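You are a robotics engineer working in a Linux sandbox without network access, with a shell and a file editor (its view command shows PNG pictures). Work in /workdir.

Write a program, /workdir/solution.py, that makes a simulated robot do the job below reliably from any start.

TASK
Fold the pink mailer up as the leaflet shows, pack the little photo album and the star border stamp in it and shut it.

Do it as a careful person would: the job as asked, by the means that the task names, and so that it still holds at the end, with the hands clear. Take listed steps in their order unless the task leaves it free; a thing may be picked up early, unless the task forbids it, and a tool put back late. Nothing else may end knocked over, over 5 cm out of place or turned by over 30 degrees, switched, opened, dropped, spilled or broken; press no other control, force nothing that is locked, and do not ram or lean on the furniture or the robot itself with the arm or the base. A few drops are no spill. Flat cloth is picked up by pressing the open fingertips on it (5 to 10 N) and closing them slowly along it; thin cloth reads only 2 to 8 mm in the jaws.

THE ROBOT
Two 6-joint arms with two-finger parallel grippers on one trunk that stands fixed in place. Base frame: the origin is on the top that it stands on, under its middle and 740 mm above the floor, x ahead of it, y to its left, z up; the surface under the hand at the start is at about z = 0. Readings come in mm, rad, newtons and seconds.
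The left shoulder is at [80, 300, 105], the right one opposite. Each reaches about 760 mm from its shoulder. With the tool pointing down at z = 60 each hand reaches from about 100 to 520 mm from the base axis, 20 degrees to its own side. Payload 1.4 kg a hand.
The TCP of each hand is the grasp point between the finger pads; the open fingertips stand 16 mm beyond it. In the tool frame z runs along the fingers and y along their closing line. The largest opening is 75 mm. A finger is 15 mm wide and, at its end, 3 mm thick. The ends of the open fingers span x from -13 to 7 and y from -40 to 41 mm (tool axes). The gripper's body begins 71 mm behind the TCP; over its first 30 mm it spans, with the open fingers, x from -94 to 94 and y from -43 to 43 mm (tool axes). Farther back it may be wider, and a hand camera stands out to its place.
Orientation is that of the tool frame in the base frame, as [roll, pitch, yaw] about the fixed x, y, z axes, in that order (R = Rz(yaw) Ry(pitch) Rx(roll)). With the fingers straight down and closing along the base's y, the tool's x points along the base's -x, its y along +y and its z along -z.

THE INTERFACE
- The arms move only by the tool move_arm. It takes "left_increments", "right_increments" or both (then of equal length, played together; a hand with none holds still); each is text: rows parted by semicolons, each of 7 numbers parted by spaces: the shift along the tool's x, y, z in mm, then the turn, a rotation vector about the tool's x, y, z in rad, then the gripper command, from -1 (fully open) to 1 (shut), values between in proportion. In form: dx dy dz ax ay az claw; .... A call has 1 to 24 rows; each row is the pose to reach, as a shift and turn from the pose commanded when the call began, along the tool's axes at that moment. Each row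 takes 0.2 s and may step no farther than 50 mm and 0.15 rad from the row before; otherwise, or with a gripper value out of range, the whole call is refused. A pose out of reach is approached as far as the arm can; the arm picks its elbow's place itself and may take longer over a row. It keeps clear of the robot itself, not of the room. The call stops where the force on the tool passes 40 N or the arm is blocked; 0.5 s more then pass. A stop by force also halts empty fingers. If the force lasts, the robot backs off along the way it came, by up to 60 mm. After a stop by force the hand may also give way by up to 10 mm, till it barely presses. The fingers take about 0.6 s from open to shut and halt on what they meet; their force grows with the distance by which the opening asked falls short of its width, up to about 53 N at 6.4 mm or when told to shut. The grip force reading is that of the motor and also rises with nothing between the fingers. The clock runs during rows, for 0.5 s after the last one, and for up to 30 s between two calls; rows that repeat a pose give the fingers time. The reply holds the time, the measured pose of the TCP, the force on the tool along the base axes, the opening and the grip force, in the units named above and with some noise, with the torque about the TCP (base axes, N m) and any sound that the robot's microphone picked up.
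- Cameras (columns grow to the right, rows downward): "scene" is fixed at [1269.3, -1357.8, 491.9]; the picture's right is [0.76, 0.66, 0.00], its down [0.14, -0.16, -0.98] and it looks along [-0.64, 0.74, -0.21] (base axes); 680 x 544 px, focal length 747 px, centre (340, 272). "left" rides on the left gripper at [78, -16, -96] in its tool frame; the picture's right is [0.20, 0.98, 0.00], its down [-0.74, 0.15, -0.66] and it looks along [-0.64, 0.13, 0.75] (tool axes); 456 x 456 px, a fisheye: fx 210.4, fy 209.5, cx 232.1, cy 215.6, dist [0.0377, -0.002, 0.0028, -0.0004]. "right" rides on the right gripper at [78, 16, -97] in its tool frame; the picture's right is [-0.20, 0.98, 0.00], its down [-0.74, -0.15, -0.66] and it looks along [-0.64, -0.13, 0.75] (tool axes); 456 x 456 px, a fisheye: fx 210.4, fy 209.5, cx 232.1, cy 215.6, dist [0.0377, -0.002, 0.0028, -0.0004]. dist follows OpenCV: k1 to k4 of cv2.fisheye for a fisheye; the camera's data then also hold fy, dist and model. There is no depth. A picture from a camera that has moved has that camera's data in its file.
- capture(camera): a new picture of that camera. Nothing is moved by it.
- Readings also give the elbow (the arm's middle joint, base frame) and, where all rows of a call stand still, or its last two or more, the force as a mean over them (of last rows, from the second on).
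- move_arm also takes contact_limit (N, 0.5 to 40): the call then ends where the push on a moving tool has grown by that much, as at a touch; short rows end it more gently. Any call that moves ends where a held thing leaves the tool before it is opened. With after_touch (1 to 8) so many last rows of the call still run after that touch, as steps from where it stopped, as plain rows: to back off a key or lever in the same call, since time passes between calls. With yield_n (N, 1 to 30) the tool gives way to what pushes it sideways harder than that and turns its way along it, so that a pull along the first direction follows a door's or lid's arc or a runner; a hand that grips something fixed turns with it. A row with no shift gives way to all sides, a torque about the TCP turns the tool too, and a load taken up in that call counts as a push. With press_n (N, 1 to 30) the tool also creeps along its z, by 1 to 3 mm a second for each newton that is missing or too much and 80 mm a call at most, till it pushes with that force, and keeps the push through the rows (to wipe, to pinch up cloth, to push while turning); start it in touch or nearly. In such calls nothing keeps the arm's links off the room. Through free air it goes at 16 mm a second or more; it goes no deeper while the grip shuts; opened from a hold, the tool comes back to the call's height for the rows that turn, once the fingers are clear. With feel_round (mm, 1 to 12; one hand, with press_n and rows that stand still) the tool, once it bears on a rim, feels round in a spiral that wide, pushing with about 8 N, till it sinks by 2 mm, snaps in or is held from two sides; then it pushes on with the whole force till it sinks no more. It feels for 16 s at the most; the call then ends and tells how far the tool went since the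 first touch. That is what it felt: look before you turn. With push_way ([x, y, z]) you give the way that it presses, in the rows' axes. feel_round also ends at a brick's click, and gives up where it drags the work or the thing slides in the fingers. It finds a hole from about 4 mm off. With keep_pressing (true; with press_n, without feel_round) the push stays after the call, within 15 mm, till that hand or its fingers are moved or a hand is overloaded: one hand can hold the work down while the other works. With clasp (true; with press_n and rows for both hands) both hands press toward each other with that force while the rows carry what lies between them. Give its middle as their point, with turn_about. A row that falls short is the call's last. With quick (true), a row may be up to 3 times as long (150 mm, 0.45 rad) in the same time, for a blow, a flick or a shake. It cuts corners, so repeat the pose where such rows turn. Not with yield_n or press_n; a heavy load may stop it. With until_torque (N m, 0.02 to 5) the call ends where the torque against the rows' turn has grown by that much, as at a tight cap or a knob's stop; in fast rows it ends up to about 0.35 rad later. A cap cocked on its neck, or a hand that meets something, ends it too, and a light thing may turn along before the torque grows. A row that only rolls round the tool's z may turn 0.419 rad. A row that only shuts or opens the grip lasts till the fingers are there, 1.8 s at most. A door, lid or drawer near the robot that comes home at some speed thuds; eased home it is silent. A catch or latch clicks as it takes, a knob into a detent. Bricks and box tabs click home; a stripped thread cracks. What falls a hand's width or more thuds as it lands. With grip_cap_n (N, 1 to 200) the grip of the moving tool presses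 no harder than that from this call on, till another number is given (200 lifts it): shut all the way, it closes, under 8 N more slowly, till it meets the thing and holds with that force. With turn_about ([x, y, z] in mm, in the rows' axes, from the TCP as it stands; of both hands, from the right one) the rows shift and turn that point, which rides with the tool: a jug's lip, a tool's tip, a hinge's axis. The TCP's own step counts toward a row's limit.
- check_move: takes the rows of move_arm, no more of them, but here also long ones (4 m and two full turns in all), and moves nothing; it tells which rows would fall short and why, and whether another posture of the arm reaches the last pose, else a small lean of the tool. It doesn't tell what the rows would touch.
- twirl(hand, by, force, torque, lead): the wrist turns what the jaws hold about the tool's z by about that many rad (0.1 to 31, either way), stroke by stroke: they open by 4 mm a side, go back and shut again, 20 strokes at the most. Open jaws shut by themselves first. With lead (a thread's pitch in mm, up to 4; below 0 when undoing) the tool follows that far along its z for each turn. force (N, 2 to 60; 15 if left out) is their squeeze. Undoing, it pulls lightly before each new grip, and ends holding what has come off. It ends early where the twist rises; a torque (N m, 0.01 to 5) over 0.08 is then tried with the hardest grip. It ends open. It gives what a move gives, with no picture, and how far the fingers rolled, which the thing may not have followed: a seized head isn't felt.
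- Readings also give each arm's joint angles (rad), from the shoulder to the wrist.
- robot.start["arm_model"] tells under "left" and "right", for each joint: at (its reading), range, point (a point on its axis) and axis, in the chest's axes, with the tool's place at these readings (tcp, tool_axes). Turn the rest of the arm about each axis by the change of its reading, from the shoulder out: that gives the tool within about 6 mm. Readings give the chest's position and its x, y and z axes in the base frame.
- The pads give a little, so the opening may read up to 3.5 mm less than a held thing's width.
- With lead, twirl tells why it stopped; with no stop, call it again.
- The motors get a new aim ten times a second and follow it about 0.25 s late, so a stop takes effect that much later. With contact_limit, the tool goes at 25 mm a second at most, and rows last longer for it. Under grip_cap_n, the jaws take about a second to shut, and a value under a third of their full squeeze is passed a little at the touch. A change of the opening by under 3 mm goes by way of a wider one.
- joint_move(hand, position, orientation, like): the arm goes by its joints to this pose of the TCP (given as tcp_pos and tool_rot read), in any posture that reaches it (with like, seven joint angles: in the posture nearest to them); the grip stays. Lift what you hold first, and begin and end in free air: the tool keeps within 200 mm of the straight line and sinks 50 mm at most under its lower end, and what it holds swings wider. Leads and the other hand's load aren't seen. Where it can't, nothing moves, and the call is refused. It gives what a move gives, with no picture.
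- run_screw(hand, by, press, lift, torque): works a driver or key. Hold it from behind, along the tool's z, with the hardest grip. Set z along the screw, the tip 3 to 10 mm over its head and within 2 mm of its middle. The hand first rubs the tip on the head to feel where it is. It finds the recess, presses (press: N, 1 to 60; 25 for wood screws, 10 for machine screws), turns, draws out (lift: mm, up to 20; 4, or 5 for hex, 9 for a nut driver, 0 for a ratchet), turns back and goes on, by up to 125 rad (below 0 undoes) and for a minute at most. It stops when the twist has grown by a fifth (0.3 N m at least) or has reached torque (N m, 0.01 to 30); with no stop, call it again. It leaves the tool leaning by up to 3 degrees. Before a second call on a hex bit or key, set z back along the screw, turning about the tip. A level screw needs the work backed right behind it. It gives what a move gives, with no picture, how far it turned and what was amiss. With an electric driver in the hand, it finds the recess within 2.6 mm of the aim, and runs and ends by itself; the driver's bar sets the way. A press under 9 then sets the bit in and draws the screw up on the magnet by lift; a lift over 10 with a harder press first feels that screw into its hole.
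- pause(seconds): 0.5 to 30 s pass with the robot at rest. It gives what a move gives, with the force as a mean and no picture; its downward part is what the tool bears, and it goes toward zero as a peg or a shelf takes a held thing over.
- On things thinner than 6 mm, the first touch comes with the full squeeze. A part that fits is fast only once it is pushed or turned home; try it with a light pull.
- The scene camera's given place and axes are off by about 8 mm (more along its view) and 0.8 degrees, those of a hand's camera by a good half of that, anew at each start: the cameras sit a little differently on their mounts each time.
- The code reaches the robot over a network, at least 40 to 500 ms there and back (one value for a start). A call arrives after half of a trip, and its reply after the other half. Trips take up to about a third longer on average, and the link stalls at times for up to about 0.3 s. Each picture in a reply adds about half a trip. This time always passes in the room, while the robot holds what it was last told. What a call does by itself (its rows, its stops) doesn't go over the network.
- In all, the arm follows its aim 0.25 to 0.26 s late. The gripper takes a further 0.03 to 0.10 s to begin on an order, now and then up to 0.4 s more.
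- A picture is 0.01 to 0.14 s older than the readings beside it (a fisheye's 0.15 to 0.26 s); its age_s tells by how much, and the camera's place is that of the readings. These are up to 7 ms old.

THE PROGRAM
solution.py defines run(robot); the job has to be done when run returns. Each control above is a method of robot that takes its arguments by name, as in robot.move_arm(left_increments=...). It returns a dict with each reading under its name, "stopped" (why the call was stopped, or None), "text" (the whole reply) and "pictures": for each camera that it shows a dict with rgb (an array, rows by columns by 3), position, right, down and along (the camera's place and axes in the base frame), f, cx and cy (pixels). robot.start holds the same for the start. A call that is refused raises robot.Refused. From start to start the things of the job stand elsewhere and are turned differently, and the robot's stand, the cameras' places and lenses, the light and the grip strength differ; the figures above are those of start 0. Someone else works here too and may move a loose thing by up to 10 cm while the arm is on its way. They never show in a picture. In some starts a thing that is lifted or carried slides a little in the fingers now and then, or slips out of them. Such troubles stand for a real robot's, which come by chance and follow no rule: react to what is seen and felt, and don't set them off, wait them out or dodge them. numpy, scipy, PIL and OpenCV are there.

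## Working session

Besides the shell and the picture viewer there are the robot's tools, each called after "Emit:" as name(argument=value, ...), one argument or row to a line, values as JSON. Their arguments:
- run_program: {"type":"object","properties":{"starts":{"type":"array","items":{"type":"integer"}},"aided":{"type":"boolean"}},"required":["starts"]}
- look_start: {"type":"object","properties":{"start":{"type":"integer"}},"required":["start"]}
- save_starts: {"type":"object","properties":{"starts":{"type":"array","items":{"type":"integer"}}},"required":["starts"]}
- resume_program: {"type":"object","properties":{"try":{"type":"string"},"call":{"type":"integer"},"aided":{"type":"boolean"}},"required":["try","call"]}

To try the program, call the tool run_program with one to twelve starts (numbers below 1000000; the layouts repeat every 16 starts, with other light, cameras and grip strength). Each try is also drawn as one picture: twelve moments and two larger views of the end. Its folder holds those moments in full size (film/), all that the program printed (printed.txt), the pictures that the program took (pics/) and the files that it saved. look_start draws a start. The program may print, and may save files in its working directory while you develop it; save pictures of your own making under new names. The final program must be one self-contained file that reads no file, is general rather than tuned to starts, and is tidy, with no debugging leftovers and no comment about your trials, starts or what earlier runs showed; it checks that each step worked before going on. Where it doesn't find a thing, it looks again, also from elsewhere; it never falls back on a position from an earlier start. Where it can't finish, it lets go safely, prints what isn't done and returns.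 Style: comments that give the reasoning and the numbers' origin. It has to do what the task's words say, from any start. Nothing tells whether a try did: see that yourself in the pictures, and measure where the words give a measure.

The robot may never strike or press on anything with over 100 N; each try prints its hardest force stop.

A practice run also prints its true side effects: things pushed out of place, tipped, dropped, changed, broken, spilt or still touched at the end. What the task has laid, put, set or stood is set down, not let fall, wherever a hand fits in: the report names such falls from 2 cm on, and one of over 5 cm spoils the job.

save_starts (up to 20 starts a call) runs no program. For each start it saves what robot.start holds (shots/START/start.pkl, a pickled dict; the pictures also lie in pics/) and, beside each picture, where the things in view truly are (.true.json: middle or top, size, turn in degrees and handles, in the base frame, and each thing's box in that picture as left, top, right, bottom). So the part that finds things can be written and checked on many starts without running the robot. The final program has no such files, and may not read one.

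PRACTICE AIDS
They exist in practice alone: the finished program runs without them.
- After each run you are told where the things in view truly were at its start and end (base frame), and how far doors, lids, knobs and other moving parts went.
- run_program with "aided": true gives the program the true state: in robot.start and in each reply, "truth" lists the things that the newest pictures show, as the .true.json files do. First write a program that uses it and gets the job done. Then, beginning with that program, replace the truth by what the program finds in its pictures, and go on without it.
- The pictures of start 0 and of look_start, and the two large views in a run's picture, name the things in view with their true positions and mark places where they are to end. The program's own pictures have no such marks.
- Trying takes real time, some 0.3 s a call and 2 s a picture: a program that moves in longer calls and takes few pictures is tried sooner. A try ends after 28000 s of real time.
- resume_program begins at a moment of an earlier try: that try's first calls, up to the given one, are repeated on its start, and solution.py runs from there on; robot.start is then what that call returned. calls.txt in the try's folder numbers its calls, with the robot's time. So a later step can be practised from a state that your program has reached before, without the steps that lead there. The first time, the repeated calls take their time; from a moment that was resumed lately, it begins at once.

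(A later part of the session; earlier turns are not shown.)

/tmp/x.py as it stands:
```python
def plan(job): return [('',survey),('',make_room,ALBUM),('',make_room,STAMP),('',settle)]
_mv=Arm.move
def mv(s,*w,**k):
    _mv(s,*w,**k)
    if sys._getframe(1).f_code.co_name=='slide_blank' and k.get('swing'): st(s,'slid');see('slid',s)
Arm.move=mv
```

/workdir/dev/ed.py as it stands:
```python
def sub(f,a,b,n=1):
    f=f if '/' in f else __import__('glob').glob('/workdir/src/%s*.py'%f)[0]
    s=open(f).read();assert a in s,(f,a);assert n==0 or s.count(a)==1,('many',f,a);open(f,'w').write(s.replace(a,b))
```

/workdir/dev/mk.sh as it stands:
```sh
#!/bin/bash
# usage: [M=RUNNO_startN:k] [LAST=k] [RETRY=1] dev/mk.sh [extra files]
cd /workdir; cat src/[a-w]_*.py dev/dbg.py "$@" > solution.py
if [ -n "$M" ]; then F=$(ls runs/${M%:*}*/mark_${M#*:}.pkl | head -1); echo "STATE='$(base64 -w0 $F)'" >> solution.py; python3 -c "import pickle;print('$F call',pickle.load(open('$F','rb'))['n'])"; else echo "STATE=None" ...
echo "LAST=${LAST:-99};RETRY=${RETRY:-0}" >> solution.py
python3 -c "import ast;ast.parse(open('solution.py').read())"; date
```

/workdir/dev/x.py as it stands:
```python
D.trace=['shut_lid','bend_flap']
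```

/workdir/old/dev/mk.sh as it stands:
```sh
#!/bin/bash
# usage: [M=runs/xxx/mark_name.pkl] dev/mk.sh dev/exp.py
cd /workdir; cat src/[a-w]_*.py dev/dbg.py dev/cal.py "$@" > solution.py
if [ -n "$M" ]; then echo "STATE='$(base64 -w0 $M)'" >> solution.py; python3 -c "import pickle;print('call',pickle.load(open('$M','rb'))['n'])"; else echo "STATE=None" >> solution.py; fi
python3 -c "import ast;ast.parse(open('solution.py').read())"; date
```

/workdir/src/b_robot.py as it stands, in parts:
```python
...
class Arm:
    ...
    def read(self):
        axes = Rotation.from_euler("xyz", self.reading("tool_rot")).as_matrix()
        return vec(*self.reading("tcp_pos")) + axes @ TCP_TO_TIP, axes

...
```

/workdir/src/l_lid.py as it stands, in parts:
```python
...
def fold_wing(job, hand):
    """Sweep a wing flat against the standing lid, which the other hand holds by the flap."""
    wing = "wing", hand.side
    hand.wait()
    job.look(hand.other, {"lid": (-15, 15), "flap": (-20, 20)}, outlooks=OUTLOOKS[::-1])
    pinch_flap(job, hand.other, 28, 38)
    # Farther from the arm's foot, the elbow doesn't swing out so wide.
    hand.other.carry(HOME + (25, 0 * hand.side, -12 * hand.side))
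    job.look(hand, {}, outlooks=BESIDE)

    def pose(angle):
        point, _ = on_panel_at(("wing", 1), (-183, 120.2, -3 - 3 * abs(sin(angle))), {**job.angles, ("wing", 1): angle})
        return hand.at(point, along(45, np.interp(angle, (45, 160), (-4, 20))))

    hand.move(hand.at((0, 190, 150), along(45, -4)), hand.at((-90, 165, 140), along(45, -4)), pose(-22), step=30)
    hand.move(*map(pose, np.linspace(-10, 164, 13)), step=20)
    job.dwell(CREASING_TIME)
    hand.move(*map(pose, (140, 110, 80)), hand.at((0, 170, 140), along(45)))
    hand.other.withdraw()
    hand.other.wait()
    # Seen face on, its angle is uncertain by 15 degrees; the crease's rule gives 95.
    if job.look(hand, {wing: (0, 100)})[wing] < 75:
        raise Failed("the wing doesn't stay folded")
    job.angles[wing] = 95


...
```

```bash
cd /workdir && cat src/j_walls.py src/k_sides.py dev/dbg.py dev/l.sh dev/ed.py
```

```text
# ---------------------------------------------------------------- front and back walls

# A crease that is held at an angle for 8 s keeps about 0.62 of what that angle is above 7 degrees.
# So a wall or an ear that is to stay at a right angle is folded to about 145 degrees first.
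CREASING_TIME = 8
WALL = 62.0
FRONT_CREASE, BACK_CREASE = vec(56.5, 0, CARD / 2), vec(-56.5, 0, CARD / 2)


def lift_front(job):
    """Lift the front wall's edge off the table: one finger pins the base, the other pad rolls the edge up."""
    # The hand leans back along the blank's x; the arm toward which that points does it more easily.
    hand = job.nearer_hand(-job.where[2])
    hand.other.wait()

    def pose(lean, z, opening):
        point = 49 - 5 * sin(lean), 40, z - 8 * sin(lean) ** 2
        return hand.at(point, along(0, -lean), opening, rear_pad(WIDE))

    def adjusted(z):
        # The hand is to press with 22 N, and each mm that it aims too low gives 2.5 N.
        return z - (22 - max(hand.reading("contact_force")[2], 5)) / 2.5

    # The edge slips off the pad at first, but each try leaves it higher for the next one.
    for _ in range(12):
        if job.look(hand, {"front": (0, 100)}, outlooks=(((45, 55, 90), along(10)), *OUTLOOKS))["front"] > 45:
            return
        # The lean of 2.5 degrees makes up for the card under the rear finger.
        hand.move(pose(-2.5, 70, WIDE), pose(-2.5, 9, WIDE), step=25)
        hand.move(pose(-2.5, -2, WIDE), step=6)
        low = adjusted(-2)
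        hand.move(pose(-2.5, low, WIDE), pose(-2.5, low, WIDE), pose(-2.5, low, 50), rest=1, grip_cap_n=14)
        for leans in (10, 20), (30, 40), (50, 58):
            hand.move(*[pose(lean, low, 45) for lean in leans], swing=0.1)
            low = max(low, adjusted(low) - 1)
        if hand.gap() > 48 or job.angles["front"] > 20:
            job.dwell(CREASING_TIME)
        hand.move(pose(58, 11, WIDE), pose(46, 34, WIDE), pose(20, 80, WIDE), grip_cap_n=200)
    raise Failed("the front wall doesn't come off the table")


def pinch_front(job, hand):
    """Shut the fingers on the front wall, which stands it upright; gives the hand's tilt."""
    # Beside a finished side wall the fingers have to keep above that wall.
    y, z, tilt = (42, 40, 42) if hand.side in job.locked else (58, 17, 32)
    first = min(90, job.look(hand, {"front": (20, 100)})["front"])

    def pose(angle, slack=0, above=0):
        # The rear finger holds the wall's foot, and the lean lets the wall's edge slide up the other pad.
        foot = z * cos(angle) / sin(angle)
        opening = min(WIDE, 4 + WALL * cos(angle) - foot + slack)
        point = 54.5 + foot - slack / 2, y + above / 3, z + above
        return hand.at(point, along(tilt, (90 - angle) / 4), opening, rear_pad(opening))

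    hand.move(pose(first, 24, 65), pose(first, 24), step=20)
    hand.move(*map(pose, np.linspace(first, 90, 10)), rest=2, grip_cap_n=25)
    hand.move((*pose(90)[:2], 0), rest=1, grip_cap_n=200)
    hand.check_pinch("the front wall")
    job.angles["front"] = 89
    job.where = job.where + rz(job.where[2]) @ (hand.local()[0][0] - FRONT_CREASE[0], 0, 0)
    return tilt


def release_front(hand):
    point, axes = hand.local()
    # The wall may spring outward.
    hand.move(hand.at(point, axes), hand.at(point + (16, 0, 2), axes, 64), hand.at(point + (16, 22, 70), axes, 64))
    hand.hold = None


def start_back(job):
    """The back wall has no free edge, so it is held down and the base is swung over it by the front wall."""
    # This swings the elbow far out, and the table may stand against a wall on its left.
    hand, other = job.right, job.left
    other.wait()
    pinch_front(job, hand)
    # The flap has to be out from under the foot of the robot's mast, or it can't rise.
    hand.carry(HOME + (85, 20 * hand.side, -3 * hand.side))
    job.look(other, {})
    point, axes = hand.local()

    def toe(point, push=None):
        return other.at(point, along(18, -30), 0, TOE, push)

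    def swung(angle, inward=0, onward=0):
        # The hand leans much less than the base; the front wall's crease gives the rest.
        lean = ry(np.interp(angle, (0, 90, 145), (0, -12, -48)))
        crease = BACK_CREASE + ry(-angle) @ (FRONT_CREASE - BACK_CREASE)
        return hand.at(crease + lean @ (point - FRONT_CREASE), lean @ axes, push=ry(-angle) @ (-inward, 0, onward))

    other.move(toe((-88, 72, 70)), toe((-80, 72, 8)), step=30)
    other.move(toe((-80, 72, 1)), toe((-80, 72, 2), (3, 0, -14)), step=5)
    hand.move(*[swung(angle, 0, 2) for angle in range(0, 61, 10)], swung(70, 2, 2.5), swung(80, 4, 3), swung(95, 6, 3),
              step=15)
    hand.check_pinch("the front wall")
    # From here on the base itself presses the crease to the table.
    other.move(toe((-84, 72, 8)), toe((-110, 95, 30)), other.at((-110, 150, 60), along(18, -10)),
               other.at((-90, 220, 155), along(15)))
    other.wait()
    hand.move(*[swung(angle, 5, 3) for angle in range(100, 131, 10)], swung(138, 3, 5), step=15)
    job.dwell(CREASING_TIME)
    hand.move(*map(swung, range(130, -1, -10)), step=20)
    hand.check_pinch("the front wall")
    hand.carry(HOME + (42, 0, 0))
    # The swing has unfolded the front crease, so that is creased anew.
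    hand.move(hand.at(FRONT_CREASE + ry(-20) @ (point - FRONT_CREASE), ry(-20) @ axes), rest=12)
    hand.move(hand.at(point, axes))
    release_front(hand)
    if job.look(hand, {"front": (20, 100), "back": (0, 100)})["back"] < 40:
        raise Failed("the back wall hasn't come up")


def behind_wing(hand, back, y=112):
    """The finger behind the lid's wing, with the back wall at this angle."""
    return hand.at(BACK_CREASE + ry(back - 90) @ (-6, y, 120), along(45, 0.6 * (back - 90)))


def nudge_back(job, hand, angle):
    """Push the back wall up by the lid. Up to the angle that it was creased for, it stays where it is put."""
    below = job.angles["back"] - 14
    hand.move(hand.at((0, 185, 135), along(40)), behind_wing(hand, below, 150), behind_wing(hand, below),
              behind_wing(hand, (below + angle) / 2), behind_wing(hand, angle), behind_wing(hand, 68), step=30)


def crease_back(job):
    """Fold the back wall far over the base while the other hand holds a side down."""
    hand, other = job.right, job.left
    walls = {"front": (20, 100), "back": (30, 110), ("back ear", 1): (-30, 10), ("back ear", -1): (-30, 10)}
    hand.wait()
    job.look(other, walls)
    other.move(other.at((-10, 195, 75), along(32), 70))
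    other.bear_on((-10, 188, CARD), along(32), 70, 16)
    job.look(hand, walls)

    def pose(angle, force=0):
        inward = vec(sin(angle), 0, cos(angle))
        # The finger slides down the wall as it pushes, so that its friction presses the mailer to the table.
        radius = np.interp(angle, (75, 130), (60, 46))
        point = BACK_CREASE + (-radius * cos(angle), 50, radius * sin(angle)) - 3.5 * inward
        return hand.at(point, along(27, np.interp(angle, (75, 110), (-48, -25))), 0, TOE, force * inward)

    nudge_back(job, hand, 100)
    hand.move(pose(60), *[pose(angle, 2) for angle in range(75, 136, 12)], step=15)
    # The ears meet the side panels at 135 degrees, so the last ten take more force.
    hand.move(pose(150, 6), pose(155, 10), pose(157, 14), step=6)
    job.dwell(1.5 * CREASING_TIME)
    hand.move(*map(pose, range(135, 59, -15)), behind_wing(hand, 60), behind_wing(hand, 70, 150), step=20)
    hand.wait()
    other.withdraw(70)
    other.wait()
    if job.look(hand, walls)["back"] < 81:
        raise Failed("the back wall doesn't stay up")


# ---------------------------------------------------------------- the side walls

# An ear that stands out farther than this lies on the side and keeps it down.
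EAR_IN = 79


def pin_front(job, hand):
    """Hold the mailer on the table by its front wall. At 88 degrees it lets the ears and inner walls pass."""
    if hand.hold is None:
        hand.other.wait()
        axes = along(pinch_front(job, hand), 2)
        if (abs(job.where - HOME) > (8, 8, 3)).any():
            hand.carry(HOME)
        hand.hold = axes
        hand.move(hand.at(hand.local()[0] - (0, 0, 2), axes, push=(0, 0, -8)), step=8)


def ear_pose(hand, end, angle):
    """The finger against the outside of the front (end 1) or back (end -1) ear."""
    if end > 0:
        radius, clear, z, axes = 38, 3 + 4 * abs(cos(angle)), 32, along(42)
    else:
        # Under the lid's wing the hand has to be flat and low.
        beyond = np.clip((angle - 90) / 65, 0, 1)
        radius, clear, z, axes = 38 + 4 * beyond, 3 + 8 * abs(cos(angle)), 16 - 2 * beyond, rz(15 * beyond) @ across(45)
    x, y, _ = rz(angle) @ (clear, radius, 0) + (FRONT_CREASE[0], 85, 0)
    return hand.at((end * x, y, z), axes)


def fold_ears(job, hand):
    pin_front(job, hand.other)
    ears = {("back ear", hand.side): (-30, 120), ("front ear", hand.side): (-30, 120)}
    ways_in = ([((0, 170, 100), along(42)), ((-30, 160, 40), across(45)), ((-90, 150, 16), across(45)),
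                ((-90, 122, 16), across(45))],
               [((10, 180, 120), along(42)), ((79, 117, 100), along(42))])
    job.look(hand, ears)
    for ear, end, way_in in zip(ears, (-1, 1), ways_in):
        if job.angles[ear] < EAR_IN:
            hand.move(*[hand.at(*pose) for pose in way_in], step=30)
            hand.move(*[ear_pose(hand, end, angle) for angle in range(-20, 161, 12)], step=20)
            job.dwell(CREASING_TIME)
            way_out = [ear_pose(hand, end, angle) for angle in (130, 100, 70)]
            hand.move(*way_out, (hand.at((0, 150, 80), DOWN)[0], way_out[-1][1], 0))
    hand.wait()
    job.look(hand, ears)
    if min(job.angles[ear] for ear in ears) < EAR_IN:
        raise Failed("an ear doesn't stay in")


def under_side(hand, angle, radius=112):
    """The finger under the side's end, with the outer wall at this angle."""
    return hand.at(vec(0, 88.2, CARD / 2) + rx(angle) @ (0, radius, -4), across(52))


def lift_side(job, hand):
    """Tip the mailer so that a finger gets under the side's end, and bend the side till it stays off the table."""
    other = hand.other
    point, upright = other.local()[0], other.hold
    hand.move(hand.at((10, 238, 70), across(35)), hand.at((10, 238, 9), across(35)), step=30)
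    # It tips about the far edge of whatever lies on the table on the holding hand's side.
    edge = vec(0, 90 if other.side in job.locked else 220, 0)
    other.move(other.at(edge + rx(-6) @ (point - edge) + (0, 0, 6), rx(-6) @ upright), step=15)
    hand.move(hand.at((10, 203, 9), across(52)), step=15)
    other.move(other.at(point, upright), other.at(point, upright, push=(0, 0, -10)), step=15)
    hand.move(*[under_side(hand, angle) for angle in (*range(10, 81, 10), 50, 20)], hand.at((0, 235, 60), across(35)),
              hand.at((0, 225, 120), across(35)), step=20)
    hand.wait()


def roll_over(hand):
    """Lead the inner wall over the ears and down with the inner finger; the outer one backs the outer wall."""
    def pose(angle):
        radius, tilt = np.interp(angle, (0, 90, 135), (48, 45, 36)), np.interp(angle, (0, 90, 135), (52, 15, 0))
        point = vec(-4, 88 - 6.6 * angle / 180, 65) + rx(angle) @ (0, 2, radius)
        opening = max(0, np.interp(angle, (0, 60, 115, 150), (90, 106, 104, 94)) - point[1])
        # Leaning to the front keeps the camera off the lid.
        return hand.at(point, across(tilt, np.interp(angle, (0, 70), (0, 20))), opening, rear_pad(opening))

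    hand.move(*map(pose, range(15, 136, 15)), step=10, swing=0.1)


def latch(job, hand):
    """Pinch the two walls together, then roll the wrist inward, which draws the tabs down into their slots."""
    def pose(tilt, opening):
        return hand.at((2, 90.5, 63), across(-tilt, 20), opening, (0, opening / 2, -26.6))

    clicks = job.link.clicks
    hand.move(pose(8, 40), pose(9, 27), step=10, swing=0.1, rest=2)
    for most in (11, 14, 14):
        hand.move(pose(9, 21), pose(6, 16), pose(3, 12), pose(0, 8), pose(-1, 4), rest=2, grip_cap_n=200)
        hand.move(*[(*pose(tilt, 10 + 0.45 * tilt)[:2], 0) for tilt in np.linspace(0, most, 4)], rest=2, grip_cap_n=15)
        hand.move(pose(6, 26), pose(-4, 26), rest=1, grip_cap_n=200)
        if job.link.clicks >= clicks + 2:
            return
    raise Failed("the tabs haven't clicked")


def fold_side(job, hand):
    pin_front(job, hand.other)
    side = {(name, hand.side): (-4, 100) for name in ("outer", "top", "inner")}
    if job.look(hand, side)["outer", hand.side] < 20:
        lift_side(job, hand)
        if job.look(hand, side)["outer", hand.side] < 18:
            raise Failed("the side doesn't come off the table")
    # Under 84 degrees, the back ear stands too high for the inner wall to roll over it.
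    if job.angles["back"] < 87 and not job.locked:
        nudge_back(job, hand, 97)
        hand.move(behind_wing(hand, 70, 150))
    hand.wait()
    hand.move(hand.at((0, 225, 130), across(35)), hand.at((0, 235, 50), across(35)))
    hand.move(*[under_side(hand, angle) for angle in range(20, 91, 10)], step=20)
    roll_over(hand)
    latch(job, hand)
    job.locked.add(hand.side)
    # A press on the wall's top squares it.
    axes = across(0, 10)
    hand.move(hand.at((18, 84, 85), axes, 26), hand.at((18, 84, 85), axes), hand.at((18, 84, 72), axes, 0, TOE))
    hand.move(hand.at((18, 84, 66), axes, 0, TOE, (0, 0, -16)), step=4, rest=3)
    hand.move(hand.at((18, 84, 72), axes, 0, TOE), hand.at((40, 115, 90), axes))
    hand.wait()
    release_front(hand.other)
    hand.other.wait()
    job.angles.update({(name, hand.side): 90 for name in ("front ear", "back ear", "outer", "top", "inner")})
    if job.look(hand, {"front": (60, 100), "back": (60, 100)})["front"] < 75:
        raise Failed("the side wall doesn't hold the front wall")

import pickle,time,sys,base64,traceback,zlib
np.set_printoptions(precision=1,suppress=True,linewidth=200)
_LOG=open('log.txt','w')
def log(*a):
    _LOG.write(' '.join(str(x) for x in a)+'\n');_LOG.flush()
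NAMES={'front wall':'front','back wall':'back','lid':'lid','tuck flap':'flap'}
SHORT={'front':'F','back':'B','lid':'L','flap':'f'}
for _s,_t in(('right',1),('left',-1)):
    for _n,_k,_z in(('inner wall','inner','in'),('wall top','top','top'),('outer wall','outer','out'),('front ear','front ear','fe'),('back ear','back ear','be'),('lid wing','wing','w')):
        NAMES[_s+' '+_n]=(_k,_t);SHORT[_k,_t]=_z+'+-'[_t<0]
class D: n=0;where=None;tilt=0;ang={};items={};job=None;view=None
_call=Link.call
def call(s,control,**a):
    D.n+=1
    try: r=_call(s,control,**a)
    except Failed as e: log('   [%d] REFUSED'%D.n,e);raise
    for t in r.get('truth') or []:
        if t['name']=='pink mailer': D.where=vec(*t['centre'][:2],t['yaw']-90);D.tilt=t['tilt']
        elif 'now' in t and t['name'][12:] in NAMES: D.ang[NAMES[t['name'][12:]]]=t['now']
        elif t['name'][-5:] in('album','stamp') and 'centre' in t: D.items[t['name'][-5:]]=(*t['centre'],t['yaw'],t['tilt'])
    for l in r['text'].split('\n'):
        if not l.startswith(('left_','right_','time','chest','taken','truth','every row')) and 'joints allow' not in l and 'stops so far' not in l: log('   [%d]'%D.n,l[:170])
    if control=='capture':
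        c=a['camera'];p=r['pictures'][c];cv2.imwrite('v%03d%s.png'%(D.n,c[0]),p['rgb'][...,::-1]);J=D.job
        f=sys._getframe();st=[]
        while f: st.append(f.f_code.co_name);f=f.f_back
        pickle.dump(dict(lens={k:x for k,x in p.items() if k!='rgb'},cam=c,where=D.where,tilt=D.tilt,ang=dict(D.ang),items=dict(D.items),errors={h.name:h.errors for h in J.hands},poses={h.name:(*h.pose(),h.gap()) for h in J.hands},prior=(J.where,dict(J.angles)),stack=st,tag=getattr(D,'tag',None)),open('v%03d.pkl'%D.n,'wb'))
    elif control=='move_arm' and D.trace:
        f=sys._getframe()
        while f.f_code.co_name in('call','play','travel','move','g'): f=f.f_back
        h=D.job.left if 'left_increments' in a else D.job.right
        if f.f_code.co_name in D.trace:
            D.tag='t';s.call('capture',camera=h.name);M=(rz(D.job.where[2])@h.mirror).T
            log('[%d]'%D.n,f.f_code.co_name[:9],h.name[0],h.local()[0].round(),'F',(M@h.reading('contact_force')).round(),'g%.0f'%h.gap(),(D.where+D.bias).round(),'tilt %d'%D.tilt if D.tilt>1 else '',angs(D.ang,[k for k in D.ang if abs(D.ang[k]-D.last.get(k,0))>1]));D.last.update({k:v for k,v in D.ang.items() if abs(v-D.last.get(k,0))>1});D.tag=None
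    return r
D.trace=();D.last={}
Link.call=call
def angs(a,keys=None): return ' '.join('%s=%.0f'%(SHORT[k],x) for k,x in sorted(a.items(),key=str) if (k in keys if keys is not None else abs(x)>2.5 and not(isinstance(k,tuple) and k[0]!='wing' and abs(x-90)<3.5 and a.get(('outer',k[1]),0)>80)))
def st(h,tag=''):
    M=(rz(D.job.where[2])@h.mirror).T
    log('   [%d]'%D.n,tag,h.name[0],h.local()[0],'err',M@(h.pose()[0]-h.aim()[0]),'F',M@h.reading('contact_force'),'gap',h.gap())
def see(tag,*cams):
    D.tag=tag
    for c in cams: D.job.link.call('capture',camera=getattr(c,'name',c))
    D.tag=None;log('[%d]'%D.n,tag,D.where,'tilt %d'%D.tilt if D.tilt>1 else '',angs(D.ang))
def wrap(name,after,owner=None):
    f=getattr(owner,name) if owner else globals()[name]
    def g(*a,**k):
        r=f(*a,**k);after(r,*a,**k);return r
    g.__name__=name
    setattr(owner,name,g) if owner else globals().__setitem__(name,g)
wrap('search_blank',lambda r,*a:log('search',r[0],'%.2f'%r[1],'true',D.where))
wrap('calibrate',lambda r,arms,shots,*a:log('cal',r[0],'true',D.where,'n',len(shots),'miss',r[1].round(0).astype(int),'cam',*[h.errors[15:] for h in arms]))
wrap('search',lambda r,s,*a,**k:log('[%d]'%D.n,s.name,'%.2f'%r[0],r[1],'true',D.items.get(s.name)),Item)
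wrap('feel_down',lambda r,s,*a:st(s,'felt %.1f'%r),Arm)
wrap('choose_grasp',lambda r,*a:r[1] and log('   grasp',r))
def _fit(r,views,where,angles,unknown,span):
    keys=set(unknown)|{k for k in('front','back') if angles.get(k)}
    log('[%d]'%D.n,'fit',views[0].arm.name[0],r[0],'s %.2f n %d'%(r[2].mean(),len(r[2])),angs(r[1],keys),*(['| d',r[0]-D.where-D.bias,angs(D.ang,keys)] if D.where is not None else []))
D.bias=np.zeros(3)
wrap('fit_mailer',_fit)
def _bias(r,*a):
    if D.where is not None: D.bias=r[0]-D.where
wrap('calibrate',_bias)
def mark(J,k):
    s=dict(n=D.n,k=k,job={a:b for a,b in J.__dict__.items() if a not in('link','hands','left','right','places','brought')},places={i.name:p for i,p in J.places.items()},
      hands=[{a:b for a,b in h.__dict__.items() if a not in('link','job','other')} for h in J.hands],readings={a:b for a,b in J.link.readings.items() if a not in('pictures','truth','text')},D=(D.where,D.ang,D.items,D.bias))
    pickle.dump(s,open('mark_%d.pkl'%k,'wb'))
def restore(J):
    s=pickle.loads(base64.b64decode(STATE));D.n=s['n'];J.__dict__.update(s['job']);J.places={i:s['places'][i.name] for i in(ALBUM,STAMP) if i.name in s['places']}
    for h,d in zip(J.hands,s['hands']): h.__dict__.update(d);h.exact=h.hold is not None
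    J.link.readings.update(s['readings']);D.where,D.ang,D.items,D.bias=s['D'];return s['k']
def run(robot):
    J=D.job=Job(robot);first=restore(J) if STATE else 0
    for k,(what,step,*args) in enumerate(plan(J)):
        if k<first: continue
        if k: mark(J,k)
        if k>=LAST: break
        log('==',k,step.__name__,*[getattr(a,"name","") for a in args],'call',D.n,'t=%.0f'%J.link.readings['time'])
        try: attempt(J,step,*args) if RETRY else step(J,*args)
        except Exception as e:
            log('FAIL',repr(e),[(t.name,t.lineno) for t in traceback.extract_tb(e.__traceback__)][1:4]);see('end','left','right','scene');return
    see('END t=%.0f'%J.link.readings['time'],'scene');log(D.items)
#!/bin/bash
# usage: dev/l.sh [first step] [grep pattern] [width]
cd /workdir; n=${N:-$(ls runs | tail -1 | cut -c1-3)}; for d in runs/${n}_*${S}; do echo "#### $d"; awk -v k=${1:-0} '/^== /{on=$2>=k} on||/FAIL/' $d/log.txt | grep -E "${2:-.}" | sed 's/  */ /g; s/\[ /[/g; s/; the commanded pose.*//; s/\. / /g; s/\.\]/]/g' | cut -c1-${3:-170}; grep -v "^$" $d/printed.txt | tail -4 | cut -c1-200; done
def sub(f,a,b,n=1):
    f=f if '/' in f else __import__('glob').glob('/workdir/src/%s*.py'%f)[0]
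    s=open(f).read();assert a in s,(f,a);assert n==0 or s.count(a)==1,('many',f,a);open(f,'w').write(s.replace(a,b))
```

```bash
cd /workdir && python3 - <<'E'
exec(open('dev/ed.py').read())
sub('l',"HOME + (25, 0 * hand.side, -12 * hand.side)","HOME + (35, 25 * hand.side, -3 * hand.side)")
E
W=372 DX=-17 python3 dev/dry.py -160 -10 fold_wing shut_lid 2>&1 | tail -30; cat dev/dry.py
```

```text
== blank -160.0 -10.0
  fold_wing l pinch_flap 23 wall (387, 'upper', 6) /13
  fold_wing l fold_wing 34 wall (380, 'upper', 0) /5
  fold_wing l fold_wing 46 wall (379, 'cam', 9) /10
  fold_wing r fold_wing 31 J4 4 @1 /4
  fold_wing l fold_wing 41 wall (380, 'cam', 2) /9
  shut_lid l shut_lid 79 wall (379, 'cam', 5) /6
  shut_lid l shut_lid 115 wall (379, 'cam', 17) /18
"""Dry run against an ideal robot: usage dry.py blank_y yaw ; prints joint margins and clearances per move."""
import os,sys
exec(open('/workdir/dev/geo.py').read())
YB,YAW=float(sys.argv[1]),float(sys.argv[2]);ONLY=sys.argv[3:] 
class Fake:
    Refused=ZeroDivisionError
    start={h+k:v for h in HANDS for k,v in(('_tcp_pos',[398,298*SIDE[h],130]),('_tool_rot',[3.14,0,3.14]),('_opening',75),('_contact_force',[0,0,0]))}
    def __getattr__(s,k): return lambda **a:{'text':'every row is in reach'}
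J=Job(Fake())
Arm.read=lambda s:s.sent
Arm.gap=lambda s:max(2.6,s.opening)
Arm.picture=lambda s:None
def feel(s,d): p,R=s.aim();s.sent=(p-(0,0,10),R);return p[2]-10
Arm.feel_down=feel
search_blank=lambda v:(vec(250,YB,YAW),1)
fit_camera=lambda v,w:1
calibrate=lambda a,s,t,w:(w,[0])
check_held=lambda h,i:0
Item.search=lambda s,v,near=None,*a:(1,vec(250,YB+(330 if s is STAMP else -380),30) if near is None else vec(*near))
SEEN=[]
def seen_inside(j,h,i,f): SEEN.append(i);return [vec(5,22),vec(0,0)][SEEN.count(i)-1]
CNT={};LOW=[]
def fit_mailer(v,w,a,u,span):
    a=dict(a);CNT[STEP]=n=CNT.get(STEP,0)+1;f=STEP[1].__name__
    for k in u:
        if k=='front': a[k]=0 if f=='lift_front' and n==1 else 55 if f in('lift_front','start_back') else 84 if J.locked else 53
        elif k=='back': a[k]=65 if f=='start_back' or f=='crease_back' and n<3 else 86 if J.locked else 82
        elif k in('lid','flap'): a[k]=0 if f!='shut_lid' or n==1 else {'lid':0,'flap':66}[k] if n==3 else 90
        elif k[0] in('outer','top','inner'): a[k]=33 if k[0]=='outer' and n>1 else 0
        elif f=='crease_back': a[k]=0
        else: a[k]=95 if k[0]=='wing' else 86 if n>2 else 0
    return w,a,np.ones(3),0
def play(s,rows,options):
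    J.link.clicks+=2;worst=near=low=mast=own=(999,);wide=(0,)
    for i,(tip,R,g) in enumerate(rows):
        s.sent=(tip,R);s.opening=g;h=s.name
        if ONLY and STEP[1].__name__ not in ONLY: continue
        worst=min(worst,(*margin(h,tip,R),i))
        if i%2 and i<len(rows)-1: continue
        S={a.name:shapes(a.name,a.aim()[0]+(float(os.environ.get('DX',0)),0,0),a.aim()[1],a.opening) for a in J.hands}
        near=min(near,min((round(dist(u,v)),a,b,i) for a,u in S['left'].items() for b,v in S['right'].items()))
        low=min(low,min((round(v[:,2].min()),a,i) for a,v in S[h].items() if a[:3]!='fin'))
        mast=min(mast,min((round(dist(v,m)),a,i) for a,v in S[h].items() if a not in('upper','fore','j4') for m in(S[h]['upper'],cyl((60,300*SIDE[h],0),(60,300*SIDE[h],130),45),cyl((-10,0,0),(-10,0,85),55,16),cyl((-10,0,80),(-110,0,500),20))))
        wide=max(wide,max((round(abs(v[:,1]).max()),a,i) for a,v in S[h].items()));LOW.extend(p for v in S[h].values() for p in v if p[2]<30 and STEP[1].__name__ not in('pack','make_room','settle'))
    o=['J%d %.0f @%d'%(worst[1],worst[0],worst[2])] if worst[0]<6 else []
    if near[0]<22: o.append('arms %s'%(near,))
    if low[0]<8: o.append('table %s'%(low,))
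    if mast[0]<28: o.append('mast %s'%(mast,))
    if wide[0]>(float(os.environ.get('W',398)) if s.side>0 else 500): o.append('wall %s'%(wide,))
    f=sys._getframe()
    while f.f_code.co_name in('play','travel','move','wait','look','withdraw','carry'): f=f.f_back
    if o: print(' ',STEP[1].__name__,s.name[0],f.f_code.co_name,f.f_lineno,*o,'/%d'%len(rows))
    return 24
Arm.play=play
print('== blank',YB,YAW)
for STEP in plan(J): STEP[1](J,*STEP[2:])
LOW=np.array(LOW)
if len(LOW): print('low:',[(x,int(abs(LOW[abs(LOW[:,0]-x)<=10,1]).max(initial=0))) for x in range(110,420,20)])
```

```bash
cd /workdir && RETRY=1 dev/mk.sh dev/x.py
```

```text
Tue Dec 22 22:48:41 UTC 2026
```

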